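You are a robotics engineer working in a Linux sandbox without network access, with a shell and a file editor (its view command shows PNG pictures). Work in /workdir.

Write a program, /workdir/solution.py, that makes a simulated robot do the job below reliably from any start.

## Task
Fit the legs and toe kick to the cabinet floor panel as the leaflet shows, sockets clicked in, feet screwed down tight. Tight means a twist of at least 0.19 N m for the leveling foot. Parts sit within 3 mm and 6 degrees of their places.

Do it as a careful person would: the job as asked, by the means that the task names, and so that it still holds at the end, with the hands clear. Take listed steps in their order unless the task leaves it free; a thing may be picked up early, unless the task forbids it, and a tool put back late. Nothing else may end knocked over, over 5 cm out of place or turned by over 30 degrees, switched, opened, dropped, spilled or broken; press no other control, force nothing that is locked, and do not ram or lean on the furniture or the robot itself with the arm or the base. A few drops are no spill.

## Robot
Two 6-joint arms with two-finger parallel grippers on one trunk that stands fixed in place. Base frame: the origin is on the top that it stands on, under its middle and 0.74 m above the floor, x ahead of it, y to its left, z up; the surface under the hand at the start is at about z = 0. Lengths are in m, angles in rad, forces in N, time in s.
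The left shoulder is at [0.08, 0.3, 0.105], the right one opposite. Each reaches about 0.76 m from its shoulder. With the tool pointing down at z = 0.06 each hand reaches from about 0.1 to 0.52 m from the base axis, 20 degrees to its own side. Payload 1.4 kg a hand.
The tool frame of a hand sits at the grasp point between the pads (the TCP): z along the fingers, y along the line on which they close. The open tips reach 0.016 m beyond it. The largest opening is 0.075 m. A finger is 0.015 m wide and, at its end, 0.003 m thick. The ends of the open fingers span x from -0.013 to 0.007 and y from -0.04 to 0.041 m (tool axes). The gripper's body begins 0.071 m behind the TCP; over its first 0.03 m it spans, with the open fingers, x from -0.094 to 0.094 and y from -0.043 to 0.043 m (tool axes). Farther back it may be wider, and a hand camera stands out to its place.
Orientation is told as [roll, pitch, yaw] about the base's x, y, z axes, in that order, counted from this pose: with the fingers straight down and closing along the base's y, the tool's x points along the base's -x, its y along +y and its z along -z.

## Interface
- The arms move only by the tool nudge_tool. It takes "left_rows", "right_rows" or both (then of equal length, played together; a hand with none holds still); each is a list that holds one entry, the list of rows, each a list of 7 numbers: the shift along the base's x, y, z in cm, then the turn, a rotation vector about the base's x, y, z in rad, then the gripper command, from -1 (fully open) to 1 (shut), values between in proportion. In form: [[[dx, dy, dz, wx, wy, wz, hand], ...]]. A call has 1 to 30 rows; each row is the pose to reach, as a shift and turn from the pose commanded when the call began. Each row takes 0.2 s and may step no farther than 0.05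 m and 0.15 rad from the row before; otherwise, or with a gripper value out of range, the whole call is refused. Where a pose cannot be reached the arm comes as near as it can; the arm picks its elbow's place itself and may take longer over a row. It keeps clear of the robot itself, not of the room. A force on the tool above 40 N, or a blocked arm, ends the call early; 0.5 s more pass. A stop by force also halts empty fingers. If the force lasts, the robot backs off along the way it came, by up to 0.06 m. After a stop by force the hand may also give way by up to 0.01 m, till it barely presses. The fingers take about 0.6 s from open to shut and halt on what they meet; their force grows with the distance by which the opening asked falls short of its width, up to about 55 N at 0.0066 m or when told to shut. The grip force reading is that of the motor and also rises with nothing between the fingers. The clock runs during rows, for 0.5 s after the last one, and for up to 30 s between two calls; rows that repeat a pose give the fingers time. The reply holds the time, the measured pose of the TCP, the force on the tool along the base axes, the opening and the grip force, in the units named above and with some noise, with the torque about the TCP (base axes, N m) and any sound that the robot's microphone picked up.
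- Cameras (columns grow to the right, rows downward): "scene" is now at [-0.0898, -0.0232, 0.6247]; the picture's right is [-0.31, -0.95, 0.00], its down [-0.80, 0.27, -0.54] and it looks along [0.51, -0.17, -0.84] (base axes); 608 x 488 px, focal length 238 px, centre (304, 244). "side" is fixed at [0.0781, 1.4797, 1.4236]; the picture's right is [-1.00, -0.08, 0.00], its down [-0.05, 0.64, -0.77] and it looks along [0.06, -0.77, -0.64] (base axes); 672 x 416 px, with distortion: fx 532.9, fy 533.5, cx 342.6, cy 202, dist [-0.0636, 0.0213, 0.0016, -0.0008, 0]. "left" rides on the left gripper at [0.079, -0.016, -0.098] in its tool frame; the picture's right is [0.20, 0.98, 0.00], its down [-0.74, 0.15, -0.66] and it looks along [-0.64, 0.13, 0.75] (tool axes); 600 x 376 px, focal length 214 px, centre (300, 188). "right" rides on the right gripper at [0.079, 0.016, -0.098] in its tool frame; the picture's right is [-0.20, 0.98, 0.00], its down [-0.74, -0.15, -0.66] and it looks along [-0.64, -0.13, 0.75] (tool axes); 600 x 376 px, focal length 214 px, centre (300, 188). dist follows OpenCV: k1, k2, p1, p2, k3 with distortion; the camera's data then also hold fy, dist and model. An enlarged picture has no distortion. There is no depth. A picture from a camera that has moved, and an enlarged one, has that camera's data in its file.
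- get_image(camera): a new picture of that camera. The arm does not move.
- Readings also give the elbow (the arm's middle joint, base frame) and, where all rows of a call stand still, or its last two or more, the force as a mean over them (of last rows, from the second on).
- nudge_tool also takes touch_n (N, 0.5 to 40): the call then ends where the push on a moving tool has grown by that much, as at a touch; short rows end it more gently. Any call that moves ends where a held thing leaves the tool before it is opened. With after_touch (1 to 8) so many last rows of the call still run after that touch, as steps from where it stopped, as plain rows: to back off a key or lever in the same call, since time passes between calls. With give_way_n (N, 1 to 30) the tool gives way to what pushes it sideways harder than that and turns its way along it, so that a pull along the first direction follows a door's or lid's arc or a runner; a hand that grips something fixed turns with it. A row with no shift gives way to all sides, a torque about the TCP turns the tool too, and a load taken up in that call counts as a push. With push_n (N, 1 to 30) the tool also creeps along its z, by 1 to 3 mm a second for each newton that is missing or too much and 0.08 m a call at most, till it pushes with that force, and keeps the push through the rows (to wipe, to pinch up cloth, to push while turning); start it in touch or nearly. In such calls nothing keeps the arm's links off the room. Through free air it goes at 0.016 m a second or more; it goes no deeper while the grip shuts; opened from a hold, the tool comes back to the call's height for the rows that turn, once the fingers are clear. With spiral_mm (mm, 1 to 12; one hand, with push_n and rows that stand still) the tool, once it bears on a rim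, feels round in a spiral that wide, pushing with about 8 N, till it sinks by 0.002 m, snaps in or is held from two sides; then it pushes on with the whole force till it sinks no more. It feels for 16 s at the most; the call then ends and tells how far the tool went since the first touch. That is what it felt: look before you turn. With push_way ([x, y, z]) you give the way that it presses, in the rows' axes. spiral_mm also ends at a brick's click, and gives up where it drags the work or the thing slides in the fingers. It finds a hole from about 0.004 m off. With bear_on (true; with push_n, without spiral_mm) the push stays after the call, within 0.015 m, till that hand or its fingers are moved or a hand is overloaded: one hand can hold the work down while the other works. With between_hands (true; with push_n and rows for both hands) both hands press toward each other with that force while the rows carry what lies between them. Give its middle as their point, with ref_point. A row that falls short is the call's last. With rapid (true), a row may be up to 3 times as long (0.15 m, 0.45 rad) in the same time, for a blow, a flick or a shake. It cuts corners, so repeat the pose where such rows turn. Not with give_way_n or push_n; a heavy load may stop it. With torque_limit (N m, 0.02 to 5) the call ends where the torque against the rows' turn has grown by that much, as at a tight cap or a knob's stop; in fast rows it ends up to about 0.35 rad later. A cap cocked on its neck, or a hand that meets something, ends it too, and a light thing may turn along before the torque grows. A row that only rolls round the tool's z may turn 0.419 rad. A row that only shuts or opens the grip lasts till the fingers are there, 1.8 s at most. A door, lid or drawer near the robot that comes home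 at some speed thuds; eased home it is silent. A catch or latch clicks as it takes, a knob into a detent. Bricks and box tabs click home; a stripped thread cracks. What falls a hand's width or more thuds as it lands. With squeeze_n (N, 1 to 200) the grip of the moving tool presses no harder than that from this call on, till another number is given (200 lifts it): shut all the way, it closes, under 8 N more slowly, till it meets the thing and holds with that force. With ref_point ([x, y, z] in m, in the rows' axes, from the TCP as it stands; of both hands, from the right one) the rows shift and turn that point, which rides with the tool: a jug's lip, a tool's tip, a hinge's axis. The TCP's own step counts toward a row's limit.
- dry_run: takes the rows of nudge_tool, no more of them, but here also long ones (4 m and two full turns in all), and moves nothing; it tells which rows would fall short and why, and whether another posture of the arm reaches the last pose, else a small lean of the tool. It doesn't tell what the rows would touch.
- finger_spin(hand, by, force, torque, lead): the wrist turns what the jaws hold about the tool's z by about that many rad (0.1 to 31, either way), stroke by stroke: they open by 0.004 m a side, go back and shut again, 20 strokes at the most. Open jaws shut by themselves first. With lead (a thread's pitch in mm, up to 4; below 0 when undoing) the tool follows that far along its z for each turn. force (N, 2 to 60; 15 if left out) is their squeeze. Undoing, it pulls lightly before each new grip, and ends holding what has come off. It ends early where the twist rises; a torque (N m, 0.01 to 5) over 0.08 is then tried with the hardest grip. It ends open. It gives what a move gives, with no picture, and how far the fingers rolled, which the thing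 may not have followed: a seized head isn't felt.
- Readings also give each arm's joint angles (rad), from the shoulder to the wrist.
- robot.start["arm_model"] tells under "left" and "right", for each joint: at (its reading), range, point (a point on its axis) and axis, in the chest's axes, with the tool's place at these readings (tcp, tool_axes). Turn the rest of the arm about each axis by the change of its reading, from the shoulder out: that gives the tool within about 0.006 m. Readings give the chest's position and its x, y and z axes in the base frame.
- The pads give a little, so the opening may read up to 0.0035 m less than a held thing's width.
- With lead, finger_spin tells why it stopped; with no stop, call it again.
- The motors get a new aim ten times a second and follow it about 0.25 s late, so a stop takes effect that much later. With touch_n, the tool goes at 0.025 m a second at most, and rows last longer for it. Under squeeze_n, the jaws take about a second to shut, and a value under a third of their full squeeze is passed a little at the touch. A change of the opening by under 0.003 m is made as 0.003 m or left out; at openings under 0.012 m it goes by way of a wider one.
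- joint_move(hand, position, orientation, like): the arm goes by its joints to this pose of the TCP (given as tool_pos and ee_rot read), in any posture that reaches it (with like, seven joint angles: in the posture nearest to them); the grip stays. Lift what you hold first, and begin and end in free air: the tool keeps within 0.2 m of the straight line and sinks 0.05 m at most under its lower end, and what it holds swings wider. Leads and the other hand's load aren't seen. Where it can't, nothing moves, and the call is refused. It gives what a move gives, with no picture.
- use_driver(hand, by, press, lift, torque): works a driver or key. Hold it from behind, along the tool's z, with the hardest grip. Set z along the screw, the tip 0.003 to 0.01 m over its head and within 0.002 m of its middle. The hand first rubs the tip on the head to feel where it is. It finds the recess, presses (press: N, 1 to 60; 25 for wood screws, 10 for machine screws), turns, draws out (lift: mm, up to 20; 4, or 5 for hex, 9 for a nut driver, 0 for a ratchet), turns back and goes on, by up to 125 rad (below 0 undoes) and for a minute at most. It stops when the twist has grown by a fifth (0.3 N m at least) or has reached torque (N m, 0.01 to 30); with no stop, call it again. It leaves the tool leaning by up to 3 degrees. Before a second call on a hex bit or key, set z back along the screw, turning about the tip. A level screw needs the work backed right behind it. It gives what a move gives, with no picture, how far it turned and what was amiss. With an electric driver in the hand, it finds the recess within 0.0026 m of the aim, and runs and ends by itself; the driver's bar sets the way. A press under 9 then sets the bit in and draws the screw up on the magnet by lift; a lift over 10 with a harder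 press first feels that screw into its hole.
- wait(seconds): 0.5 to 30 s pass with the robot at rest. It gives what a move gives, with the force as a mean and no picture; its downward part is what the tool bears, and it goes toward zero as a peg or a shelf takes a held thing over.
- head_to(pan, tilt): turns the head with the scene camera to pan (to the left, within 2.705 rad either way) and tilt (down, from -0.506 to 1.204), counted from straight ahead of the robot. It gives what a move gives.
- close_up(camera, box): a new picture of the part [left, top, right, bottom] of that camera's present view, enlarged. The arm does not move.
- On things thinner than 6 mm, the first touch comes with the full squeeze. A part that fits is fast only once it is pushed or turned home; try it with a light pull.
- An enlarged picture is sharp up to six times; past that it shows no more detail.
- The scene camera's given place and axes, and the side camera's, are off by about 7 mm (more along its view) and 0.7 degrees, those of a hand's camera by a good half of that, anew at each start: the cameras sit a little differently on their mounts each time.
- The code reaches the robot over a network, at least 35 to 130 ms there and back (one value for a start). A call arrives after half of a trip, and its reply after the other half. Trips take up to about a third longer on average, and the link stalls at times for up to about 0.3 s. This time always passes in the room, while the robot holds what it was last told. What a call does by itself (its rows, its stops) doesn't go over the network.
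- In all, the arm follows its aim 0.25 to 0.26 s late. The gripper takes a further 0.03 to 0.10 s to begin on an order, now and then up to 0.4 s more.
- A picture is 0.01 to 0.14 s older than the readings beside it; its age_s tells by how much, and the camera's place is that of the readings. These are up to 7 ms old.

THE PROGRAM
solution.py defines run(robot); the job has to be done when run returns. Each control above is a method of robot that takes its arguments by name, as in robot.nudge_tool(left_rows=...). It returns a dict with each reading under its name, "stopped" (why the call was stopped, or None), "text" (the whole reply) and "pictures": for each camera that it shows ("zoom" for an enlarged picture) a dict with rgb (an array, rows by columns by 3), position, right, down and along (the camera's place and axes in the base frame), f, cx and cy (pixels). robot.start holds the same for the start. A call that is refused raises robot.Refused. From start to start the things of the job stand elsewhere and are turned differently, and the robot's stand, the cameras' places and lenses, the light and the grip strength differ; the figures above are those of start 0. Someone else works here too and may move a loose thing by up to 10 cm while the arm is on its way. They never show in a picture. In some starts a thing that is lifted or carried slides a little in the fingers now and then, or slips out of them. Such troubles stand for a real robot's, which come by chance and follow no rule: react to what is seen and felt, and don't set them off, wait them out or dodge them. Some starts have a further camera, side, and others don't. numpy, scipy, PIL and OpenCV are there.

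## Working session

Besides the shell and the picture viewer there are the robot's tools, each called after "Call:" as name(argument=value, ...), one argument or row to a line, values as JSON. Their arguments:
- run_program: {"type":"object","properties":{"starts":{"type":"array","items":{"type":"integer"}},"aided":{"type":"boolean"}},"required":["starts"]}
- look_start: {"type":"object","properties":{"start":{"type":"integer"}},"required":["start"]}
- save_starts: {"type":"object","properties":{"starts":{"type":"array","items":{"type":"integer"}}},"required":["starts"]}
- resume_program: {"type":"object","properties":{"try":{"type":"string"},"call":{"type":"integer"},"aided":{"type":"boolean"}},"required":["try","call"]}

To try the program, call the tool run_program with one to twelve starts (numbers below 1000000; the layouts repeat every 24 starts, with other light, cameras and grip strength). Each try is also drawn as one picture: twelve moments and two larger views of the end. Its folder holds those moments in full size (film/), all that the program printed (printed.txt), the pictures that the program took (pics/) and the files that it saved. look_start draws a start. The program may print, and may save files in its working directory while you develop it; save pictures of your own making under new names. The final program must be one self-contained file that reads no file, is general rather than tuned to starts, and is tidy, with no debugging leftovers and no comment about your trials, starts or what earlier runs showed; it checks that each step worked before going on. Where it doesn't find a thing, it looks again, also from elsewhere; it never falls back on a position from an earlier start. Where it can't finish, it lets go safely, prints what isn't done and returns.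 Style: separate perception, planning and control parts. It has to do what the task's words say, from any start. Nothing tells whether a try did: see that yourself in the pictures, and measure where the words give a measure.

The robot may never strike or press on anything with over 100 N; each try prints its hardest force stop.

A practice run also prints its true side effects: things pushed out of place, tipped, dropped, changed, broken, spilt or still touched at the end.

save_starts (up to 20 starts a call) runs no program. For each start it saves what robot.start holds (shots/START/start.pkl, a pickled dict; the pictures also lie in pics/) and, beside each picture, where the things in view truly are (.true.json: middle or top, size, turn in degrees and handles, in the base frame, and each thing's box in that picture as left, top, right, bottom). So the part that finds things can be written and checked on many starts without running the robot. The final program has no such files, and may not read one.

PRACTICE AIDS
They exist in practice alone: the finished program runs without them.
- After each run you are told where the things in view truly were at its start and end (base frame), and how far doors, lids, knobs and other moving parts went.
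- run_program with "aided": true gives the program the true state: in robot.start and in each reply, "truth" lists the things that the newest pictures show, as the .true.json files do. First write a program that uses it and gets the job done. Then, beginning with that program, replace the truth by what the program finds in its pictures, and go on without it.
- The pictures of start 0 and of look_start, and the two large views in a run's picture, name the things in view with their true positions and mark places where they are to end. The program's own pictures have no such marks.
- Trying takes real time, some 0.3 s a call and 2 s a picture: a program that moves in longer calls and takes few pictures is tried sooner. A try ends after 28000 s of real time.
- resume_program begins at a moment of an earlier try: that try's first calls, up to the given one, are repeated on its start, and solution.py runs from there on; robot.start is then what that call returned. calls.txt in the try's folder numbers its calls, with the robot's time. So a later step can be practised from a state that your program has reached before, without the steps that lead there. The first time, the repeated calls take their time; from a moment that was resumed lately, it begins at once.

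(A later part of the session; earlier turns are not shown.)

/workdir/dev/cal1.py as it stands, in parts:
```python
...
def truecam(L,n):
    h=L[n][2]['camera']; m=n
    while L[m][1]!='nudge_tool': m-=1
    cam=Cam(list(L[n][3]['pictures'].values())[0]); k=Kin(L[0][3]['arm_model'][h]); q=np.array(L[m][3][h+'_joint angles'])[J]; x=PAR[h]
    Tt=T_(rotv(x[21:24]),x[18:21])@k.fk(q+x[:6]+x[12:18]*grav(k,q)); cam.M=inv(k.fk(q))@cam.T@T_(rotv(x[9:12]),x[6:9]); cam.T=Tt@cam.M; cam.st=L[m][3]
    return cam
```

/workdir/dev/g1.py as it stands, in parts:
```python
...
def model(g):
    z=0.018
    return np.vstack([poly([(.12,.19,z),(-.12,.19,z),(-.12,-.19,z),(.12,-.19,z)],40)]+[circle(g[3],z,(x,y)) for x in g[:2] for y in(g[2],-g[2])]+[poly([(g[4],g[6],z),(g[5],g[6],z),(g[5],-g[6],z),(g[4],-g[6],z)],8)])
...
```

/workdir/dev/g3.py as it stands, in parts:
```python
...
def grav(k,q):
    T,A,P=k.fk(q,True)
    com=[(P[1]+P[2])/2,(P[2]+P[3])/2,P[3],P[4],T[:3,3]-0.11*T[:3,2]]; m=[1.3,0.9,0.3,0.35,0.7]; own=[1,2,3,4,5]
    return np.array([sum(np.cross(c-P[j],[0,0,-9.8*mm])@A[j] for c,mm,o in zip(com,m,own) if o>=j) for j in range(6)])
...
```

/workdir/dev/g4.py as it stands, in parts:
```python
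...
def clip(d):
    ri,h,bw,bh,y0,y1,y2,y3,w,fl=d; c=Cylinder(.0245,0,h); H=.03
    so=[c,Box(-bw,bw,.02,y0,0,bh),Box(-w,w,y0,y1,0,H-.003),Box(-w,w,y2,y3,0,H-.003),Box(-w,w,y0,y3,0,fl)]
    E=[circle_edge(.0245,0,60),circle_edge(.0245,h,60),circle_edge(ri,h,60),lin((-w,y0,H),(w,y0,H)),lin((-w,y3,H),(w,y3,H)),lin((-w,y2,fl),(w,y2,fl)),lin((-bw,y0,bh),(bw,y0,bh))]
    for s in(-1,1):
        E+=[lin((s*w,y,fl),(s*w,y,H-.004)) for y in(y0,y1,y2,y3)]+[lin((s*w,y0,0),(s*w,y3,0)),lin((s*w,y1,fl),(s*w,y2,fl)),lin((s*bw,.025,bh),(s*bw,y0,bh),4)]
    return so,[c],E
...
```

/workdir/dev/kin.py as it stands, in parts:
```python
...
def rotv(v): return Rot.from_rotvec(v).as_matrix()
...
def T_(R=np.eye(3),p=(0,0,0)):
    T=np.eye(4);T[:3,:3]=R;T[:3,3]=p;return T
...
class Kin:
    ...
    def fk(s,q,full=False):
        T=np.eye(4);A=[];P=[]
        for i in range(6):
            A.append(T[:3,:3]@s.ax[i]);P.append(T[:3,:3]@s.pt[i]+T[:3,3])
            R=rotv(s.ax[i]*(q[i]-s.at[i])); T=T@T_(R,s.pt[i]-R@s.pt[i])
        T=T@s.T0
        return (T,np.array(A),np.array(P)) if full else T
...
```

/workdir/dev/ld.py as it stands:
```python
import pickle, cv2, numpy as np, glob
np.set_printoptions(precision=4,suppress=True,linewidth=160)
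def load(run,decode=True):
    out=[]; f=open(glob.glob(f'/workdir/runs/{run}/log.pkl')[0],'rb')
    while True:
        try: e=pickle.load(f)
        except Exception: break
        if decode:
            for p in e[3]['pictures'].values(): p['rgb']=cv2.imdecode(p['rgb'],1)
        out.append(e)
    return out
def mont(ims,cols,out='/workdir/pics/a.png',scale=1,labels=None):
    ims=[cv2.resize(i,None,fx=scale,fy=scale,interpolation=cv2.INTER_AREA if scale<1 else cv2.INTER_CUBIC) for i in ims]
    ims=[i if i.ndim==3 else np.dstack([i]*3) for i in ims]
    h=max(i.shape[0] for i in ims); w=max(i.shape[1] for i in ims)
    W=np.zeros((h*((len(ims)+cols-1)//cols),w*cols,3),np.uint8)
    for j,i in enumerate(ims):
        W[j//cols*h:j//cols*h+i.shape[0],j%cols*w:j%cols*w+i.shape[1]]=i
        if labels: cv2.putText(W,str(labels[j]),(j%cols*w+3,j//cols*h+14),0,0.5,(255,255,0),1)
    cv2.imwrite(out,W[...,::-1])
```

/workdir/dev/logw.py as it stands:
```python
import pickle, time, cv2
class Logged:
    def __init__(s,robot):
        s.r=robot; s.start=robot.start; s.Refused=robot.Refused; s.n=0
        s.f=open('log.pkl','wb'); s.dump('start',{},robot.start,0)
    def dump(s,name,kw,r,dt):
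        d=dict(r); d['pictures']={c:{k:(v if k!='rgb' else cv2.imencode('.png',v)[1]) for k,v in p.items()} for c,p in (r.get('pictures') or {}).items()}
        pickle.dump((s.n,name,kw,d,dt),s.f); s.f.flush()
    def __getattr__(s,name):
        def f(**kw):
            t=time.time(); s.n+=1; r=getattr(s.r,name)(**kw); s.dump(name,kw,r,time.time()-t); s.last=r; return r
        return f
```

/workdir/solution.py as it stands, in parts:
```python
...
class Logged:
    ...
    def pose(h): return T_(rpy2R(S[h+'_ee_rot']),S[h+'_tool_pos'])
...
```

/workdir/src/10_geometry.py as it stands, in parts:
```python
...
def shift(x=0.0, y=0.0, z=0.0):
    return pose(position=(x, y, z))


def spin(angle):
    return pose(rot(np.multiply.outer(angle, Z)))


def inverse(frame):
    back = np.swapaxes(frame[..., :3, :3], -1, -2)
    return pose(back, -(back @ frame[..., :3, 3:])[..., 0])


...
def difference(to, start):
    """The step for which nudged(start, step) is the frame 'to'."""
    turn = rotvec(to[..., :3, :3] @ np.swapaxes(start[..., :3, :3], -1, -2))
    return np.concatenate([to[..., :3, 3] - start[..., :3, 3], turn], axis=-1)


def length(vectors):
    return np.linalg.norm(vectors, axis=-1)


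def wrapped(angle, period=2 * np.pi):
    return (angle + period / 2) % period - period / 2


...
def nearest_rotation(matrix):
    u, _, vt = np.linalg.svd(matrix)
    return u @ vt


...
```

View /workdir/pics/a.png

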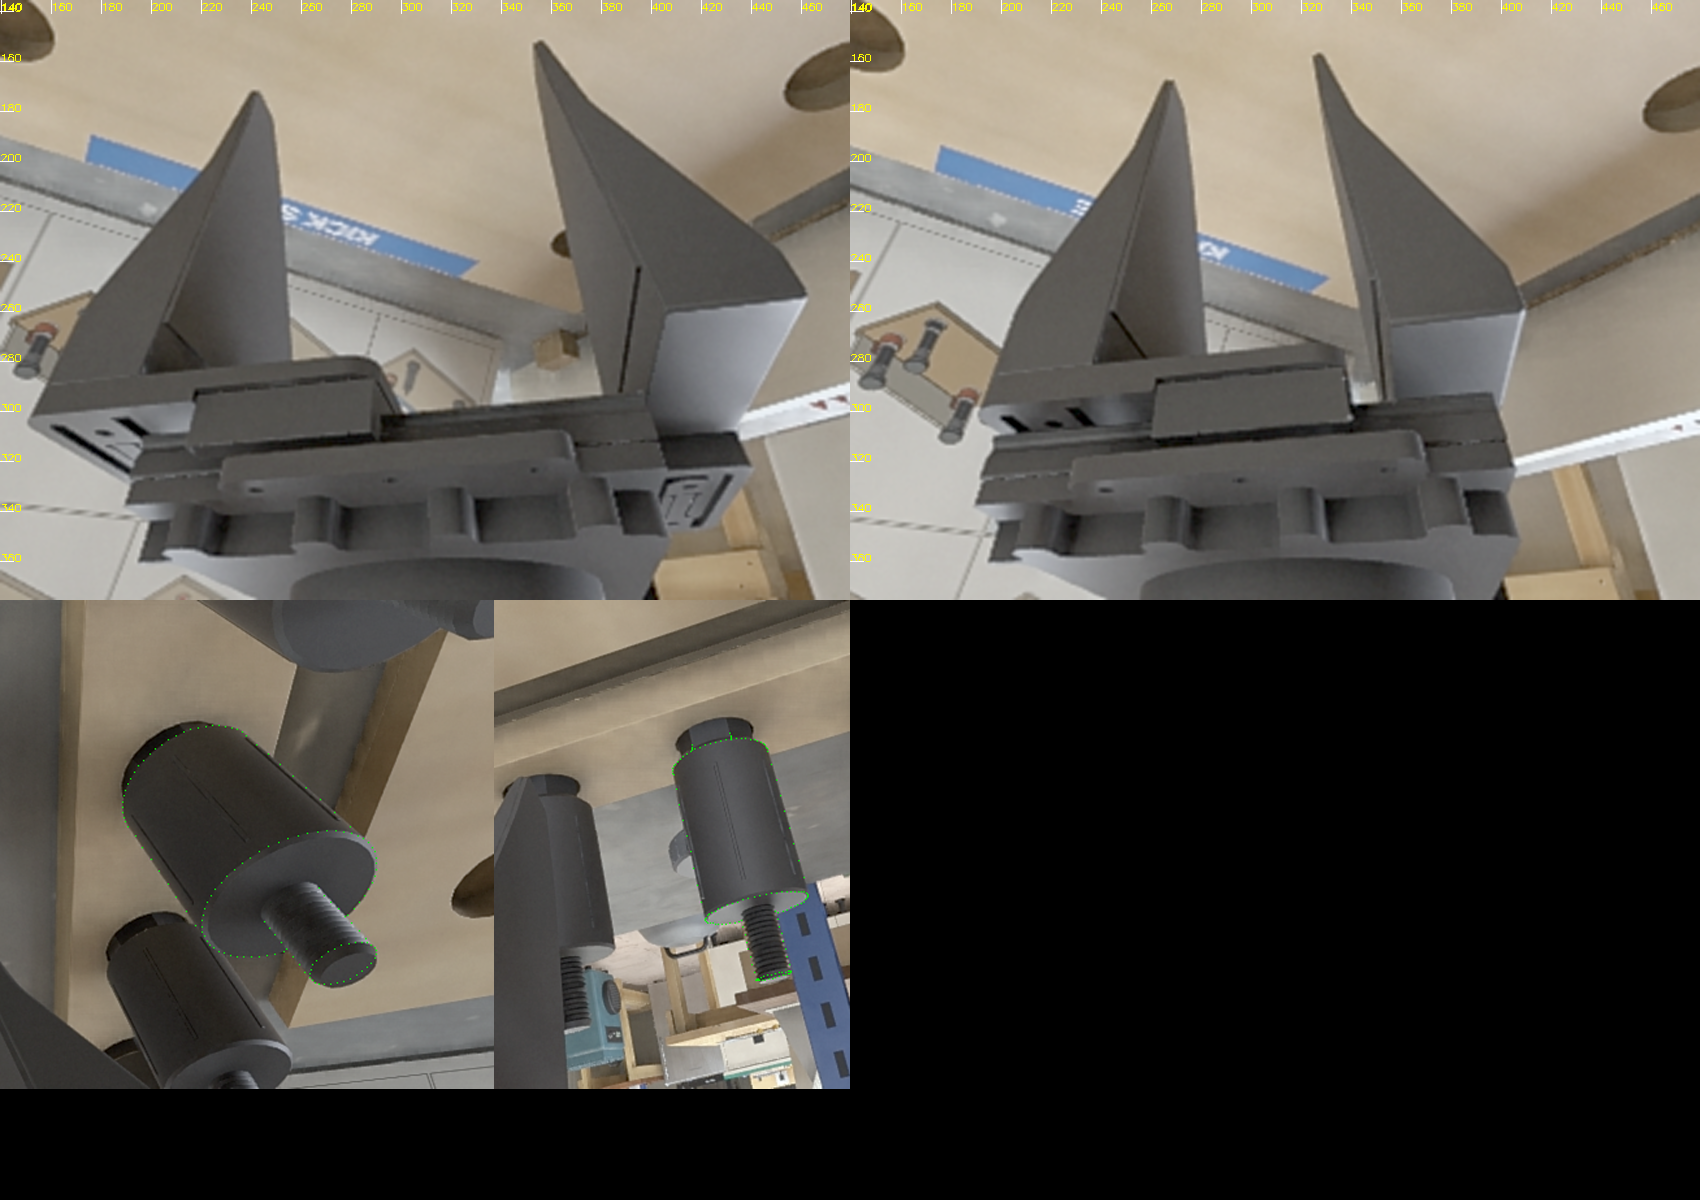

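```bash
cd /workdir/dev
cat > g6.py <<'E'
from ld import *; import cal1; from vis0 import *
L={e[0]:e for e in load('006_start1')}
c=cal1.truecam(L,39); print(c.M)
def ray(u,v): return c.M[:3,:3]@np.r_[(np.array([140+u/2.5-.5,136+v/2.5-.5])-c.c)/c.f,1]
for s,a,b in[(1,(540,42),(468,54)),(1,(587,100),(505,115)),(1,(774,252),(658,263)),(1,(806,295),(676,308)),(1,(666,312),(542,325)),(1,(640,266),(526,280)),(-1,(255,91),(320,81)),(-1,(272,118),(333,106)),(-1,(48,384),(147,373)),(-1,(142,373),(243,362)),(-1,(28,422),(128,412)),(-1,(197,392),(306,380))]:
    r1,r2=ray(*a),ray(*b); t=np.linalg.lstsq(np.c_[r1,-r2],[0,s*.01855,0],rcond=None)[0]; p=c.M[:3,3]+t[0]*r1; p[1]-=s*.03755; print(s,a,np.round(p*1e3,1))
# points on inner plane
for s,a in[(-1,(272,118)),(-1,(283,240)),(-1,(291,355)),(-1,(210,200)),(1,(537,70)),(1,(562,200)),(1,(585,300)),(1,(606,392))]:
    r=ray(*a); t=(s*.03755-c.M[1,3])/r[1]; print('inner',s,a,np.round((c.M[:3,3]+t*r)*1e3,1))
# left gripper seen from the side
c=cal1.truecam(L,57); cl=L[55][3]; k=Kin(L[0][3]['arm_model']['left']); q=np.array(cl['left_joint angles'])[J]; x=cal1.PAR['left']
Tl=T_(rotv(x[21:24]),x[18:21])@k.fk(q+x[:6]+x[12:18]*cal1.grav(k,q)); C=inv(Tl)@c.T
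for y,a in[(-.04,(1493,67)),(-.04,(1507,67)),(-.04,(1478,97)),(-.045,(1450,135)),(-.05,(1410,165)),(-.065,(1381,178)),(-.065,(1380,194)),(-.06,(1521,175)),(-.05,(1440,215)),(0,(1440,235)),(0,(1508,235)),(0,(1410,243)),(-.04,(1403,198)),(-.04,(1522,198))]:
    r=C[:3,:3]@np.r_[(np.array([a[0]-1216,a[1]])-c.c)/c.f,1]; t=(y-C[1,3])/r[1]; print('side',a,np.round((C[:3,3]+t*r)*1e3,1))
# rack, leaflet
def onz(n,uv,z):
    c=cal1.truecam(L,n); r=c.T[:3,:3]@np.r_[(np.array(uv)-c.c)/c.f,1]; return c.T[:3,3]+r*(z-c.T[2,3])/r[2]
import json
p=json.load(open('../shots/1/pics/000_scene.json')); p['rgb']=np.zeros((4,4,3),np.uint8); sc=Cam(p)
from scipy.optimize import least_squares
W=T_(rotv([0.0086,0.0021,-0.019]),[.3106,-.1748,-.0035]); cs=T_(p=[.3,-.17,0])@inv(W)@sc.T
def full(box,uv): 
    k=608/(box[2]-box[0]); k=min(k,488/(box[3]-box[1])); cx=(box[0]+box[2])/2; cy=(box[1]+box[3])/2; return np.array([cx+(uv[0]-304)/k,cy+(uv[1]-244)/k])
pts=[full([165,55,265,145],(41,94)),full([255,45,355,135],(1117-608,19)),full([265,110,355,182],(1186-608,891-488)),full([185,120,285,200],(119,969-488))]
def res(x):
    T=T_(rotv([0,0,x[2]])@rotv([0,x[3],0]),[x[0],x[1],0.002]); P=ap(inv(cs)@T,[(0,.21,x[4]),(0,-.21,x[4]),(0,-.21,0),(0,.21,0)]); return (sc.px(P)+.5-pts).ravel()
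r=least_squares(res,[.5,-.19,0,.3,.28]); print('leaflet',r.x,np.degrees(r.x[2:4]),r.fun)
def onz2(uv,z):
    r=cs[:3,:3]@np.r_[(uv-.5-sc.c)/sc.f,1]; return cs[:3,3]+r*(z-cs[2,3])/r[2]
B=[345,140,465,260]
for a in[(714,606),(753,595),(921,921),(912,940)]: print('rack',onz2(full(B,(a[0]-608,a[1]-488)),.02))
B=[160,160,400,320]
for a in[(108,340),(130,335),(136,360),(72,352),(78,378),(62,146),(84,141),(91,163),(36,152)]: print('holder',onz2(full(B,a),.024))
print('mast',[onz2(np.array(a),0.02) for a in[(237,380),(289,380),(263,356)]], 'plate',[onz2(np.array(a),0.003) for a in[(348,310),(359,337),(438,315)]])
E
python3 g6.py
```

```text
[[-0.2043 -0.7361 -0.6453  0.087 ]
 [ 0.9789 -0.1565 -0.1313  0.0182]
 [-0.0043 -0.6585  0.7526 -0.1018]
 [ 0.      0.      0.      1.    ]]
1 (540, 42) [ 7.6  1.3 16.3]
1 (587, 100) [ 5.2  7.2 -6.5]
1 (774, 252) [  1.3  27.  -48.1]
1 (806, 295) [  4.8  25.7 -58.1]
1 (666, 312) [  6.1   5.2 -59.1]
1 (640, 266) [  5.8   4.2 -50.6]
-1 (255, 91) [ 8.2 -0.9 16. ]
-1 (272, 118) [-3.3 -0.6 17.8]
-1 (48, 384) [  7.9 -22.4 -61.1]
-1 (142, 373) [  5.6  -6.6 -59.8]
-1 (28, 422) [  5.  -25.5 -66. ]
-1 (197, 392) [  6.2   5.3 -64.3]
inner -1 (272, 118) [ -2.3 -37.5  16.4]
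inner -1 (283, 240) [-24.  -37.6 -10.6]
inner -1 (291, 355) [-41.3 -37.6 -34.9]
inner -1 (210, 200) [ 12.3 -37.6 -27.3]
inner 1 (537, 70) [ 0.1 37.6 14.8]
inner 1 (562, 200) [-20.5  37.6 -12.9]
inner 1 (585, 300) [-29.8  37.6 -35.3]
inner 1 (606, 392) [-37.2  37.6 -52.8]
side (1493, 67) [ -4.2 -40.   13.1]
side (1507, 67) [  5.8 -40.   11. ]
side (1478, 97) [-17.9 -40.   -7.1]
side (1450, 135) [-40.5 -45.  -32.6]
side (1410, 165) [-71.4 -50.  -50.8]
side (1381, 178) [-87.7 -65.  -58.9]
side (1380, 194) [-89.2 -65.  -69.8]
side (1521, 175) [  7.7 -60.  -67.3]
side (1440, 215) [-52.  -50.  -87.4]
side (1440, 235) [ -71.6    0.  -103.5]
side (1508, 235) [ -17.1    0.  -106.7]
side (1410, 243) [ -98.4    0.  -108.2]
side (1403, 198) [-83.4 -40.  -73.1]
side (1522, 198) [  3.2 -40.  -81. ]
leaflet [ 0.4909 -0.1808 -0.0749  0.5169  0.3012] [-4.2923 29.6149] [ 0.1279 -0.0293  0.0473 -0.0125 -0.2873  0.0122  0.0588  0.1119]
rack [ 0.4546 -0.3968  0.02  ]
rack [ 0.4551 -0.4274  0.02  ]
rack [ 0.176  -0.3956  0.02  ]
rack [ 0.1664 -0.3839  0.02  ]
holder [0.2579 0.0725 0.024 ]
holder [0.2561 0.0537 0.024 ]
holder [0.2306 0.0536 0.024 ]
holder [0.257  0.1035 0.024 ]
holder [0.2309 0.1025 0.024 ]
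holder [0.4953 0.077  0.024 ]
holder [0.4944 0.0548 0.024 ]
holder [0.4625 0.053  0.024 ]
holder [0.4963 0.1029 0.024 ]
mast [array([0.0294, 0.0515, 0.02  ]), array([-0.0038, -0.038 ,  0.02  ]), array([ 0.0538, -0.0051,  0.02  ])] plate [array([ 0.0864, -0.2017,  0.003 ]), array([ 0.0262, -0.1983,  0.003 ]), array([ 0.0099, -0.3767,  0.003 ])]
```

```bash
cd /workdir
cat > src/30_kinematics.py <<'E'


# ======================================================================================
# Kinematics
# ======================================================================================

class Chain:
    """The six joints of one arm: a turning base, three parallel hinges, a wrist swing and a roll."""

    JOINTS = [0, 1, 3, 4, 5, 6]
    LEVEL = np.array([0, 0, np.pi / 2, 0, np.pi / 2, 0])
    MASSES = np.array([1.3, 0.9, 0.3, 0.35, 0.7])

    def __init__(self, model, chest):
        self.limits = np.array(model["range"])[self.JOINTS]
        self.zero = np.array(model["at"])[self.JOINTS]
        self.points = np.array(model["point"])[self.JOINTS] + chest
        self.axes = np.array(model["axis"])[self.JOINTS]
        self.axes /= length(self.axes)[:, None]
        self.tool = pose(nearest_rotation(np.transpose(model["tool_axes"])), np.add(model["tcp"], chest))
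        tool, axes, points = self.frames(self.LEVEL)
        self.zero, self.points, self.axes = self.LEVEL, points, np.round(axes)
        self.tool = pose(np.round(tool[:3, :3]), tool[:3, 3])
        self.base = points[0, :2]
        self.wrist = np.array([points[4, 0], self.base[1], points[5, 2]])

    def frames(self, angles):
        """The tool's pose and each joint's axis and place, for one posture or a stack of them."""
        angles = np.asarray(angles, float)
        turn, place = np.eye(3), np.zeros(angles.shape[:-1] + (3,))
        axes, points = [], []
        for i, (axis, point) in enumerate(zip(self.axes, self.points)):
            axes.append(np.broadcast_to(turn @ axis, place.shape))
            points.append(turn @ point + place)
            cross = np.cross(np.eye(3), axis)
            angle = (angles[..., i] - self.zero[i])[..., None, None]
            turn = turn @ (np.eye(3) + np.sin(angle) * cross + (1 - np.cos(angle)) * (cross @ cross))
            place = points[-1] - turn @ point
        return pose(turn, place) @ self.tool, np.stack(axes, axis=-2), np.stack(points, axis=-2)

    def forward(self, angles):
        return self.frames(angles)[0]

    def weight_torques(self, angles):
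        tool, axes, points = self.frames(angles)
        centres = [(points[..., 1, :] + points[..., 2, :]) / 2, (points[..., 2, :] + points[..., 3, :]) / 2,
                   points[..., 3, :], points[..., 4, :], tool[..., :3, 3] - 0.11 * tool[..., :3, 2]]
        torques = np.zeros(np.shape(angles))
        for link, (centre, mass) in enumerate(zip(centres, self.MASSES), start=1):
            levers = centre[..., None, :] - points[..., :link + 1, :]
            torques[..., :link + 1] += (np.cross(levers, -9.8 * mass * Z) * axes[..., :link + 1, :]).sum(axis=-1)
        return torques

    def backward(self, tool):
        """Joint angles for tool poses, elbow up; an elbow angle of zero where the arm is too short."""
        hand = tool @ inverse(self.tool)
        wrist = hand[..., :3, :3] @ self.wrist + hand[..., :3, 3]
        out = wrist[..., :2] - self.base
        bearing = np.arctan2(out[..., 1], out[..., 0])
        local = spin(-bearing)[..., :3, :3] @ hand[..., :3, :3]
        pitch = np.arctan2(-local[..., 2, 0], local[..., 0, 0])
        swing = np.arcsin(np.clip(local[..., 1, 0], -1, 1))
        roll = np.arctan2(-local[..., 1, 2], local[..., 1, 1])
        plane = self.points[:, 0] - self.base[0] + 1j * self.points[:, 2]
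        upper, fore = plane[2] - plane[1], plane[3] - plane[2]
        span = length(out) + 1j * wrist[..., 2] - (self.wrist[0] - self.points[3, 0]) * np.exp(-1j * pitch) - plane[1]
        bend = np.arccos(np.clip((abs(span) ** 2 - abs(upper) ** 2 - abs(fore) ** 2) / (2 * abs(upper * fore)), -1, 1))
        shoulder = np.angle(upper * (abs(upper) + abs(fore) * np.exp(-1j * bend)) / span)
        elbow = bend - np.angle(upper / fore)
        turns = [bearing * self.axes[0, 2], shoulder, elbow, wrapped(pitch - shoulder - elbow),
                 swing * self.axes[4, 2], roll * self.axes[5, 0]]
        angles = np.stack(turns, axis=-1) + self.zero
        angles[..., 2] *= bend > 0
        return angles

    def slack(self, angles):
        """How far the posture is from the nearest joint stop or from a stretched elbow."""
        room = np.minimum(angles - self.limits[:, 0], self.limits[:, 1] - angles).min(axis=-1)
        return np.minimum(room, angles[..., 2] - 0.55)
E
cat > dev/e3.py <<'E'
def run(robot):
    robot=Logged(robot); S=dict(robot.start); out=open('out.txt','w')
    np.set_printoptions(precision=1,suppress=True,linewidth=170)
    h='right'; ch=Chain(S['arm_model'][h],S['chest position'])
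    def meas(): return pose(Rotation.from_euler('xyz',S[h+'_ee_rot']).as_matrix()@TOOL_DOWN,S[h+'_tool_pos'])
    cmd=[meas()]
    def play(Ts,tag,goal=None,**kw):
        d=difference(np.array(Ts),cmd[0]); d[:,:3]*=100
        q0=ch.backward(meas())
        r=robot.nudge_tool(**{h+'_rows':[np.c_[d,np.full(len(d),-1.)].tolist()]},**kw); S.update(r); cmd[0]=Ts[-1]
        g=cmd[0] if goal is None else goal
        print(tag,'%.1f'%r['t'],'err mm',1e3*difference(meas(),g)[:3],'q err',1e3*(ch.backward(meas())-ch.backward(g)),'dq',1e3*(ch.backward(meas())-q0),np.array(r[h+'_contact_force']),r['stopped'] or '',file=out,flush=True)
    def goq(T,tag):
        a,b=ch.backward(cmd[0]),ch.backward(T); n=int(np.abs(b-a).max()/0.07)+2
        play(list(ch.forward(np.linspace(a,b,n+1)[1:])),tag)
    P=lambda x,y,z,yaw=0,t=0: pose(rot(Z*yaw*DEG)@rot(-Y*t*DEG)@TOOL_DOWN,(x,y,z))
    goq(P(.17,-.53,.19,-60,20),'up'); goq(P(.3,-.3,.19,0,20),'over'); T=P(.33,-.15,.08,20); goq(T,'there')
    S.update(robot.wait(seconds=2)); print('wait',1e3*difference(meas(),T)[:3],file=out)
    for ax in (0,2):
        for s in [2,2,2,2,-2,-2,-2,-2,-2,-2,2,2]:
            play([shift(*(np.eye(3)[ax]*s*MM))@cmd[0]],f'ax{ax} {s}')
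    q=ch.backward(T)
    for s in (1,-1,1,-1):
        play([ch.forward(q+s*.03),ch.forward(q+s*.03),T],f'from {s}')
    for amp in ([.03,-.022,.015,-.01,.006,-.003],[-.03,.022,-.015,.01,-.006,.003],[.02,-.012,.006],[-.02,.012,-.006]):
        play([ch.forward(q+a) for a in amp]+[T],f'dither {amp[0]}')
    for i in range(3): play([shift(z=-.01)@cmd[0]],'down')
    play([shift(z=-.005*i)@cmd[0] for i in range(1,11)],'touch',touch_n=5); print(S['text'],file=out)
    cmd[0]=meas(); play([cmd[0]],'stay'); play([shift(z=.02)@cmd[0]],'up'); play([shift(z=-.015)@cmd[0]],'down')
    play([cmd[0]]*10,'push',push_n=25); print(S['text'],file=out)
    cmd[0]=meas(); play([cmd[0]],'stay'); play([shift(z=.02)@cmd[0]],'up');play([shift(z=.02)@cmd[0]],'up')
E
cat src/10* src/30* dev/logw.py dev/e3.py > solution.py; python3 -c "
exec(open('solution.py').read()); d=pickle.load(open('shots/0/start.pkl','rb'))
for h in HANDS:
    c=Chain(d['arm_model'][h],d['chest position']); q=np.random.uniform([-2,-1,.6,-1.5,.3,-2],[2,1,2.5,1.5,2.8,2],(2000,6)); e=abs(c.backward(c.forward(q))-q).max(1); print(np.percentile(e,[50,80,90]), c.forward(np.array(d[h+'_joint angles'])[c.JOINTS])[:3,3],d[h+'_tool_pos'], c.backward(c.forward(q[0]))-q[0])
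"
```

```text
[3.38103682e-04 8.24864585e-04 3.14158057e+00] [0.40068926 0.29415297 0.11261806] [0.4008, 0.2941, 0.1123] [ 0.00064263  0.0001848  -0.00010437 -0.00079525  0.00041565 -0.00086669]
[8.95018131e-05 2.24012281e-04 3.14159606e+00] [ 0.15871092 -0.53764811  0.11901528] [0.1587, -0.5376, 0.1193] [ 3.01622824e-06 -1.50187280e-05  1.06125210e-05  5.20217513e-06
  8.49920803e-07  3.00147175e-06]
```

Call:
run_program(
  starts=[1],
)

```text
start 1: the program crashed; ended at 36 s after 33 calls; force stops 0; side effects: none; picture: runs/007_start1/film.png
truly, at the start (base frame, m): leg post middle [0.21, -0.425, 0.057], turned -90.0 degrees; leg post middle [0.28, -0.425, 0.057], turned -90.0 degrees; leg post middle [0.35, -0.425, 0.057], turned -90.0 degrees; leg post middle [0.42, -0.425, 0.057], turned -90.0 degrees; kick board clip middle [0.399, 0.171, 0.015], turned -74.0 degrees; kick board clip middle [0.392, 0.279, 0.015], turned -89.0 degrees; toe kick board middle [0.365, 0.08, 0.042], turned 0.0 degrees; leg socket middle [0.149, 0.159, 0.019], turned -90.0 degrees; leveling foot middle [0.113, -0.508, 0.02], turned -76.0 degrees; leg socket middle [0.195, 0.249, 0.019], turned -96.0 degrees; leveling foot middle [0.109, -0.594, 0.02], turned -56.0 degrees; leg socket middle [0.285, 0.158, 0.019], turned -79.0 degrees; leveling foot middle [0.378, -0.549, 0.02], turned -77.0 degrees; leg socket middle [0.289, 0.273, 0.019], turned -31.0 degrees; leveling foot middle [0.264, -0.51, 0.02], turned -72.0 degrees; screw box middle [0.358, -0.891, 0.238], turned -86.0 degrees
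truly, at the end (base frame, m): leg post middle [0.42, -0.425, 0.057], turned -90.0 degrees; kick board clip middle [0.399, 0.171, 0.015], turned -74.0 degrees; kick board clip middle [0.392, 0.279, 0.015], turned -89.0 degrees; toe kick board middle [0.365, 0.08, 0.042], turned 0.0 degrees; leg socket middle [0.149, 0.159, 0.019], turned -90.0 degrees; leveling foot middle [0.113, -0.508, 0.02], turned -76.0 degrees; leg socket middle [0.195, 0.249, 0.019], turned -96.0 degrees; leveling foot middle [0.109, -0.594, 0.02], turned -56.0 degrees; leg socket middle [0.285, 0.158, 0.019], turned -79.0 degrees; leg socket middle [0.289, 0.273, 0.019], turned -31.0 degrees; leveling foot middle [0.264, -0.51, 0.02], turned -72.0 degrees; cabinet floor panel middle [0.3, -0.17, 0.009], turned -90.0 degrees; cabinet base leaflet middle [0.583, -0.187, 0.133], turned -94.0 degrees
Traceback (most recent call last):
  File "solution.py", line 323, in run
    play([ch.forward(q+a) for a in amp]+[T],f'dither {amp[0]}')
    ~~~~^^^^^^^^^^^^^^^^^^^^^^^^^^^^^^^^^^^^^^^^^^^^^^^^^^^^^^^
  File "solution.py", line 307, in play
    r=robot.nudge_tool(**{h+'_rows':[np.c_[d,np.full(len(d),-1.)].tolist()]},**kw); S.update(r); cmd[0]=Ts[-1]
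  File "solution.py", line 296, in f
    t=time.time(); s.n+=1; r=getattr(s.r,name)(**kw); s.dump(name,kw,r,time.time()-t); s.last=r; return r
                             ~~~~~~~~~~~~~~~~~^^^^^^
Refused: row 2 steps farther than a row can; nothing moved
```

```bash
cd /workdir; grep -v -E "^left|chest|head|elbow|joint" runs/007_start1/out.txt
```

```text
up 3.7 err mm [-1.9  2.  -5.6] q err [  5.4   8.   12.7   4.5  10.6 -10.9] dq [-103.1 -208.9  -73.6  -48.6  -34.7  927.6] [ 0.7  4.  -5.2] 
over 7.9 err mm [5.3 0.1 0.8] q err [ -6.7  13.7 -12.3  -8.3 -11.6  -4.4] dq [1117.8  -49.1   17.3   -1.4    6.1   84.3] [ 2.4 -1.6  2.8] 
there 10.6 err mm [-4.3 -2.9  1.5] q err [ -4.1 -14.6  14.5   6.3  -5.9  -6.1] dq [ 489.7  532.6 -113.9  -56.5    5.5  136.5] [-7.4 -5.1 -2.8] 
wait [-3.6 -2.5  1.1]
ax0 2 13.9 err mm [-3.7 -1.4  0.8] q err [-0.9 -9.5 10.7  5.1 -5.9 -4.8] dq [ 0.4  6.7 -8.  -0.7  0.3  0.4] [-6.9 -5.4 -1. ] 
ax0 2 14.7 err mm [-3.3 -0.6  1. ] q err [ 0.4 -8.7  8.6  4.4 -5.6 -1.5] dq [ -1.3   7.5 -11.2   1.7   0.3   0.7] [-3.5 -2.4 -1.3] 
ax0 2 15.4 err mm [-3.  -0.   0.9] q err [ 1.4 -9.5  9.5  1.3 -5.2  1.5] dq [-1.6  6.1 -8.2 -0.8  0.4  0.4] [-2.8 -1.4  0.3] 
ax0 2 16.2 err mm [-3.3  0.2  1. ] q err [  2.2 -12.1  12.4  -0.9  -5.    4.3] dq [-1.8  4.2 -6.3  0.2  0.3  0.2] [-7.3 -2.7 -2.6] 
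ax0 -2 17.0 err mm [-1.5  0.5  1. ] q err [ 0.9 -5.4  3.3  1.4 -5.   0.9] dq [ 1.2 -0.1  0.1 -0.  -0.  -0.8] [-1.3 -1.2 -1.8] 
ax0 -2 17.8 err mm [0.3 1.1 1.1] q err [-0.2  1.6 -6.6  4.2 -5.9 -2.1] dq [ 1.5  0.3 -0.8  0.4 -1.  -0.5] [0.8 1.7 0.8] 
ax0 -2 18.5 err mm [1.3 1.  0.3] q err [ -1.9   7.1 -10.4   4.5  -6.2  -3.8] dq [ 0.9 -1.3  5.3 -2.  -0.3  0.9] [2.2 1.8 1.4] 
ax0 -2 19.3 err mm [ 0.2 -0.4 -1.8] q err [-2.9 11.8 -6.4  6.1 -4.6 -6.9] dq [ 1.6 -2.1 13.  -0.6  1.7 -0.4] [7.6 2.8 2.3] 
ax0 -2 20.1 err mm [ 0.6 -0.2 -2.8] q err [ -3.9  18.5 -10.4   8.1  -6.2  -6.8] dq [ 1.7  0.   4.9 -0.1 -1.7  2.7] [4.9 1.  1.2] 
ax0 -2 20.8 err mm [ 0.3 -0.9 -2.5] q err [-5.3 16.1 -8.2  8.4 -6.3 -8.2] dq [ 1.3 -9.1 11.  -1.9 -0.   1.3] [6.2 3.  2.1] 
ax0 2 21.6 err mm [-1.8 -0.7 -2.6] q err [-2.  11.4 -1.2  8.1 -6.5 -5.9] dq [ 0.6  2.  -1.8  1.9 -0.3 -0.4] [ 0.1 -0.4 -0.9] 
ax0 2 22.4 err mm [-3.4 -1.  -2.5] q err [-0.6  5.4  6.3  6.6 -6.5 -4.5] dq [-1.3  0.8 -1.4  0.7  0.  -1.3] [ 0.1  0.3 -0.6] 
ax2 2 23.1 err mm [-3.  -1.  -4.1] q err [-1.3  6.6 11.  -0.3 -6.4 -3.3] dq [-0.7  0.1 -2.   0.8  0.1  1.3] [-1.3 -0.4 -2.3] 
ax2 2 23.9 err mm [-1.7 -0.4 -4.4] q err [-1.1  5.5 12.2 -7.4 -5.5 -3. ] dq [ 0.2 -2.  -5.4  0.5  0.9  0.2] [-1.1 -1.1 -2.1] 
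ax2 2 24.7 err mm [-1.  -0.1 -5.4] q err [ -1.7   8.7  12.  -10.5  -6.4  -3.7] dq [-0.6  2.2 -7.   4.6 -1.  -0.6] [-0.8 -0.7 -1.3] 
ax2 2 25.4 err mm [-1.1 -0.1 -5.9] q err [ -1.1   8.6  14.1 -12.4  -5.5  -3.1] dq [ 0.6 -1.  -4.7  5.8  1.   0.6] [-1.1 -0.3 -1.6] 
ax2 -2 26.2 err mm [-0.9 -0.  -4. ] q err [-1.1  8.6  6.5 -4.8 -5.5 -3.1] dq [-0.   0.9 -0.8 -0.1  0.  -0. ] [-0.2  0.1 -2.3] 
ax2 -2 27.0 err mm [-0.9  0.1 -2. ] q err [-0.9  7.9 -0.5  3.  -5.5 -2.8] dq [ 0.3  0.2 -0.2  0.1 -0.   0.3] [1.2 0.4 0.1] 
ax2 -2 27.8 err mm [-0.9  0.1 -0.1] q err [-1.4  6.8 -6.6 10.1 -6.4 -3.3] dq [-0.5 -0.1  0.5 -0.6 -1.  -0.5] [2.3 0.7 1.2] 
ax2 -2 28.5 err mm [-0.8  0.5  0.7] q err [-0.4  5.5 -8.6 11.3 -6.2 -2.3] dq [ 1.  -0.2  4.7 -6.5  0.3  1. ] [2.7 0.7 1.3] 
ax2 -2 29.3 err mm [-0.4  0.7  2. ] q err [ -0.6   4.6 -12.8  14.4  -6.9  -3.5] dq [-0.2  0.1  2.3 -4.5 -0.7 -1.2] [1.7 1.  1.8] 
ax2 -2 30.1 err mm [-0.3  0.6  2.1] q err [ -0.3   2.9 -11.4  12.8  -5.6  -4.2] dq [ 0.3 -0.5  7.9 -9.3  1.3 -0.7] [2.6 1.4 1.3] 
ax2 2 30.8 err mm [-0.4  0.6  0.1] q err [-0.1  3.7 -4.5  5.  -5.6 -4.1] dq [ 0.1 -0.3  0.4 -0.1 -0.   0.1] [0.6 0.1 0.1] 
ax2 2 31.6 err mm [-0.4  0.5 -1.7] q err [-0.4  4.5  1.7 -1.9 -5.6 -4.3] dq [-0.3 -0.3 -0.4  0.7  0.  -0.3] [-0.1 -0.3 -0.7] 
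from 1 32.8 err mm [-4.4 -1.5 -6. ] q err [ 4.3 19.8  4.3 11.8  4.   2.3] dq [ 4.7 15.2  2.7 13.7  9.6  6.6] [-2.9 -1.2 -3.5] 
from -1 34.0 err mm [4.2 1.6 4.5] q err [ -4.  -12.5  -6.  -10.5  -5.2  -3.9] dq [ -8.2 -32.3 -10.3 -22.3  -9.1  -6.2] [-3.3 -1.7 -0.3] 
from 1 35.2 err mm [-6.  -1.6 -7.7] q err [ 8.2 19.8 12.1  8.8  8.2  6.2] dq [12.2 32.2 18.1 19.2 13.4 10.1] [ 0.3  0.5 -2.5] 
from -1 36.4 err mm [4.3 0.2 4.9] q err [ -8.8 -11.3  -8.5  -5.4  -7.8  -8.8] dq [-17.  -31.1 -20.6 -14.2 -16.  -15. ] [ 2.2 -0.4  2.6] 
```

```bash
cd /workdir
python3 - <<'E'
s=open('dev/e3.py').read()
s=s[:s.index("    S.update(robot.wait")].replace("'q err',1e3*(ch.backward(meas())-ch.backward(g)),'dq',1e3*(ch.backward(meas())-q0),","'q err',1e3*(ch.backward(meas())-ch.backward(g)),")
s+='''
    B=np.array([.003,.011,.010,.010,.005,.004]); rng=np.random.default_rng(0)
    def servo(G,n=4,hold=1):
        qg=ch.backward(G); prev=None; errs=[]
        for i in range(n):
            q=ch.backward(meas()); dq=qg-q; e=ch.backward(cmd[0])-q
            s=np.sign(dq)*(abs(dq)>.0012)
            lead=s*B
            if prev is not None:
                lead=np.where((s==prev)&(s*e>s*lead),e,lead)
                lead=np.where((s==-prev),lead*0.8,lead)
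            prev=s
            c=np.where(s==0,q+0.5*e,qg+lead)
            play([ch.forward(c)]*hold,'',G) if 0 else quiet([ch.forward(c)]*hold)
            errs.append(1e3*difference(meas(),G)[:3])
        print('servo',*errs,1e3*(ch.backward(meas())-qg),file=out,flush=True)
    def quiet(Ts):
        d=difference(np.array(Ts),cmd[0]); d[:,:3]*=100
        S.update(robot.nudge_tool(**{h+'_rows':[np.c_[d,np.full(len(d),-1.)].tolist()]})); cmd[0]=Ts[-1]
    for hold in (1,3):
      for i in range(7):
        servo(shift(*(rng.normal(size=3)*[2,2,2]*MM))@T,hold=hold)
      servo(shift(z=-.015)@T,hold=hold); servo(shift(z=-.03)@T,hold=hold)
    play([shift(z=-.005*i)@cmd[0] for i in range(1,11)],'touch',touch_n=5); print(S['text'],file=out)
    cmd[0]=meas(); play([cmd[0]],'stay'); play([shift(z=.02)@cmd[0]],'up'); play([shift(z=-.015)@cmd[0]],'down')
    play([cmd[0]]*10,'push',push_n=25); print(S['text'],file=out)
    cmd[0]=meas(); play([cmd[0]],'stay'); play([shift(z=.02)@cmd[0]],'up');play([shift(z=-.01)@cmd[0]],'down')
'''
open('dev/e4.py','w').write(s)
E
cat src/10* src/30* dev/logw.py dev/e4.py > solution.py
```

```text
(no output)
```

Call:
run_program(
  starts=[1],
)

```text
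start 1: the program ran to its end; ended at 90 s after 83 calls; force stops 0; side effects: base floor is still touched; picture: runs/008_start1/film.png
truly, at the start (base frame, m): leg post middle [0.21, -0.425, 0.057], turned -90.0 degrees; leg post middle [0.28, -0.425, 0.057], turned -90.0 degrees; leg post middle [0.35, -0.425, 0.057], turned -90.0 degrees; leg post middle [0.42, -0.425, 0.057], turned -90.0 degrees; kick board clip middle [0.399, 0.171, 0.015], turned -74.0 degrees; kick board clip middle [0.392, 0.279, 0.015], turned -89.0 degrees; toe kick board middle [0.365, 0.08, 0.042], turned 0.0 degrees; leg socket middle [0.149, 0.159, 0.019], turned -90.0 degrees; leveling foot middle [0.113, -0.508, 0.02], turned -76.0 degrees; leg socket middle [0.195, 0.249, 0.019], turned -96.0 degrees; leveling foot middle [0.109, -0.594, 0.02], turned -56.0 degrees; leg socket middle [0.285, 0.158, 0.019], turned -79.0 degrees; leveling foot middle [0.378, -0.549, 0.02], turned -77.0 degrees; leg socket middle [0.289, 0.273, 0.019], turned -31.0 degrees; leveling foot middle [0.264, -0.51, 0.02], turned -72.0 degrees; screw box middle [0.358, -0.891, 0.238], turned -86.0 degrees
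truly, at the end (base frame, m): leg post middle [0.21, -0.425, 0.057], turned -90.0 degrees; kick board clip middle [0.399, 0.171, 0.015], turned -74.0 degrees; kick board clip middle [0.392, 0.279, 0.015], turned -89.0 degrees; toe kick board middle [0.365, 0.08, 0.042], turned 0.0 degrees; leg socket middle [0.149, 0.159, 0.019], turned -90.0 degrees; leveling foot middle [0.113, -0.508, 0.02], turned -76.0 degrees; leg socket middle [0.195, 0.249, 0.019], turned -96.0 degrees; leveling foot middle [0.109, -0.594, 0.02], turned -56.0 degrees; leg socket middle [0.285, 0.158, 0.019], turned -79.0 degrees; leg socket middle [0.289, 0.273, 0.019], turned -31.0 degrees; leveling foot middle [0.264, -0.51, 0.02], turned -72.0 degrees; cabinet floor panel middle [0.3, -0.17, 0.009], turned -90.0 degrees; cabinet base leaflet middle [0.583, -0.187, 0.133], turned -94.0 degrees
```

```bash
cd /workdir; grep -v -E "^left|chest|head|elbow|joint|width|gripper|ee_rot" runs/008_start1/out.txt
```

```text
up 3.6 err mm [-1.9  2.4 -5.7] q err [ 0.5 11.  10.   9.   2.6 -9. ] [ 1.9  0.6 -2. ] 
over 7.8 err mm [ 3.4 -0.3  0.5] q err [-5.   8.3 -7.3 -5.9 -6.7 -4.7] [ 3.4 -1.6  1.8] 
there 10.4 err mm [-5.  -3.1  1.5] q err [-2.6 -8.5  8.2 15.9 -4.1 -6.6] [-4.9 -3.8 -1.5] 
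servo [-0.6 -0.  -0.6] [ 1.2  0.5 -0.5] [ 0.5 -0.3 -0.6] [ 0.  -0.2 -0.4] [ 0.1  0.2  1.3 -1.2  2.   1.2]
servo [ 0.4 -0.  -0.1] [-1.2 -1.1 -1.4] [-1.1 -0.9 -0.9] [-0.  -0.7 -0.2] [-2.1  2.5 -1.7  3.2 -0.5 -2. ]
servo [ 0.3 -0.9  1.3] [ 0.3  0.6 -0.4] [ 0.3 -0.8 -0.2] [-0.1 -0.1 -0.3] [-0.2  1.5 -0.5  1.  -0.3 -0.2]
servo [-0.4  0.2 -1.5] [-0.3 -0.7 -1. ] [-0.4 -0.2 -0.7] [0.6 0.3 0.6] [-0.5 -4.4  2.1 -4.9 -1.  -0.4]
servo [-0.1 -0.9 -0.1] [ 0.3 -0.2 -0.7] [ 0.6  0.1 -0.2] [ 0.1 -0.4 -0.3] [-1.3  0.6  0.7 -0.2 -0.1  0.8]
servo [-0.3 -0.1  0. ] [-0.1  0.4 -0.1] [-0.7 -0.6 -1.8] [-1.3 -0.  -0.4] [ 1.3  2.2 -0.2  4.9 -1.   1.4]
servo [-1.  -0.1  0.3] [ 1.   0.3 -0.7] [ 0.9 -0.2 -0.8] [-0.1  0.  -1. ] [ 0.1  1.1  2.9 -3.  -0.1  0.2]
servo [-1.7 -1.  -1.7] [-0.8 -0.4 -0.7] [1.3 0.2 0.1] [-0.9 -0.8 -1.1] [-0.2  1.3  3.6  0.3  1.3 -0.1]
servo [0.  0.8 0.7] [-0.6 -0.3 -0.9] [ 1.3 -0.4 -0.1] [-0.9 -0.7 -0.5] [ 0.7  1.3  1.2  2.7  1.3 -4.3]
servo [-0.8  0.2 -1.3] [-0.   0.3  0.4] [0.4 0.1 0.1] [-0.4 -1.  -2.6] [-2.   0.1 10.6 -8.8 -0.3 -1.9]
servo [-0.2 -0.5  0.1] [ 1.  -0.1  0.1] [-0.2 -0.2  0.2] [-0.3 -0.1 -0.7] [-0.5  0.   3.  -2.  -0.1  4.6]
servo [-1.  -1.2 -2.7] [0.6 0.4 1.5] [-0.2 -0.3  1.4] [ 0.5 -0.1 -0.8] [-1.3  3.9 -1.5 -0.5 -0.3  0.7]
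servo [-0.3 -0.8 -0.9] [-0.1  0.1 -0.7] [ 0.1 -0.3 -0.7] [ 0.1 -0.3 -0.7] [-1.3  2.1  0.3 -0.4 -0.3  0.8]
servo [-1.3 -0.3  0.5] [ 2.5  0.7 -0.5] [ 0.4  0.4 -2.5] [-0.7 -0.2 -1.4] [-0.1  4.6  0.8  1.6 -1.  -0.1]
servo [ 0.1  0.5 -1.7] [-0.4 -0.1 -1.2] [-0.4 -0.1 -1.1] [-0.2 -0.5  0.9] [-1.9 -5.1  2.6 -0.7 -1.6 -1.8]
servo [-1.4 -0.6 -0.5] [ 1.1  0.6 -0.3] [-1.2 -0.4 -2.2] [-1.5 -0.5 -0.8] [ 0.3 -0.8  5.3  0.5 -0.6  1.4]
servo [-0.4 -1.2 -0.4] [-0.6 -0.8 -0.3] [-1.2 -0.5 -2.3] [1.4 0.8 1.2] [ -0.7   4.  -10.4   5.1  -1.8  -0.7]
servo [-0.9 -0.7 -1. ] [-0.9 -0.4 -0.1] [-0.1 -0.8 -0.1] [-0.1 -0.7 -0.2] [ 0.2 -0.9  2.  -0.6  4.   0.3]
touch 82.4 err mm [ 0.6  0.1 37.1] q err [ -2.2 -59.2 -76.1 124.1  -3.    0.1] [-0.3 -0.9  0.3] stopped in row 6 (right hand): the force on the tool changed by as much as was asked; the commanded pose now lies on the row's line, as far along as the tool got
t: 82.4
right_tool_pos: [0.3313, -0.1496, 0.0367]
right_contact_force: [-0.3, -0.9, 0.3]
right_ft_torque: [0.01, 0.03, 0.01]
stopped in row 6 (right hand): the force on the tool changed by as much as was asked; the commanded pose now lies on the row's line, as far along as the tool got
stay 83.2 err mm [ 0.1 -0.2  0. ] q err [-0.2  0.1 -0.1  0.2  1.  -0.2] [-1.7  0.1 -0.4] 
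up 84.0 err mm [-1.6 -2.5 -6.8] q err [-4.8 20.9  4.1  1.2 -0.6 -1.8] [-3.9 -2.4 -3.5] 
down 84.8 err mm [0.7 0.2 3.3] q err [  0.    5.8 -20.3  21.7   1.    0. ] [1.4 0.6 1.6] 
push 87.3 err mm [ 0.2  0.9 -6.3] q err [ -2.5  -1.2  26.2 -36.3  -9.6  -2.5] [ 2.9  0.1 22.6] 
t: 87.3
right_tool_pos: [0.3315, -0.1487, 0.0354]
right_contact_force: [2.9, 0.1, 22.6]
right_mean force: [2.64, 0.87, 15.86]
right_ft_torque: [-0.15, -0.09, 0.01]
stay 88.1 err mm [0. 0. 0.] q err [0. 0. 0. 0. 0. 0.] [ 2.1  1.3 23.5] 
up 88.9 err mm [  0.2  -0.3 -19.7] q err [ -1.   20.3  53.6 -73.9  -0.   -1. ] [-0.6 -1.2 10. ] 
down 89.6 err mm [ 0.   0.  -9.9] q err [  0.   10.8  26.3 -37.    0.    0. ] [ 1.4  0.8 16.9] 
```

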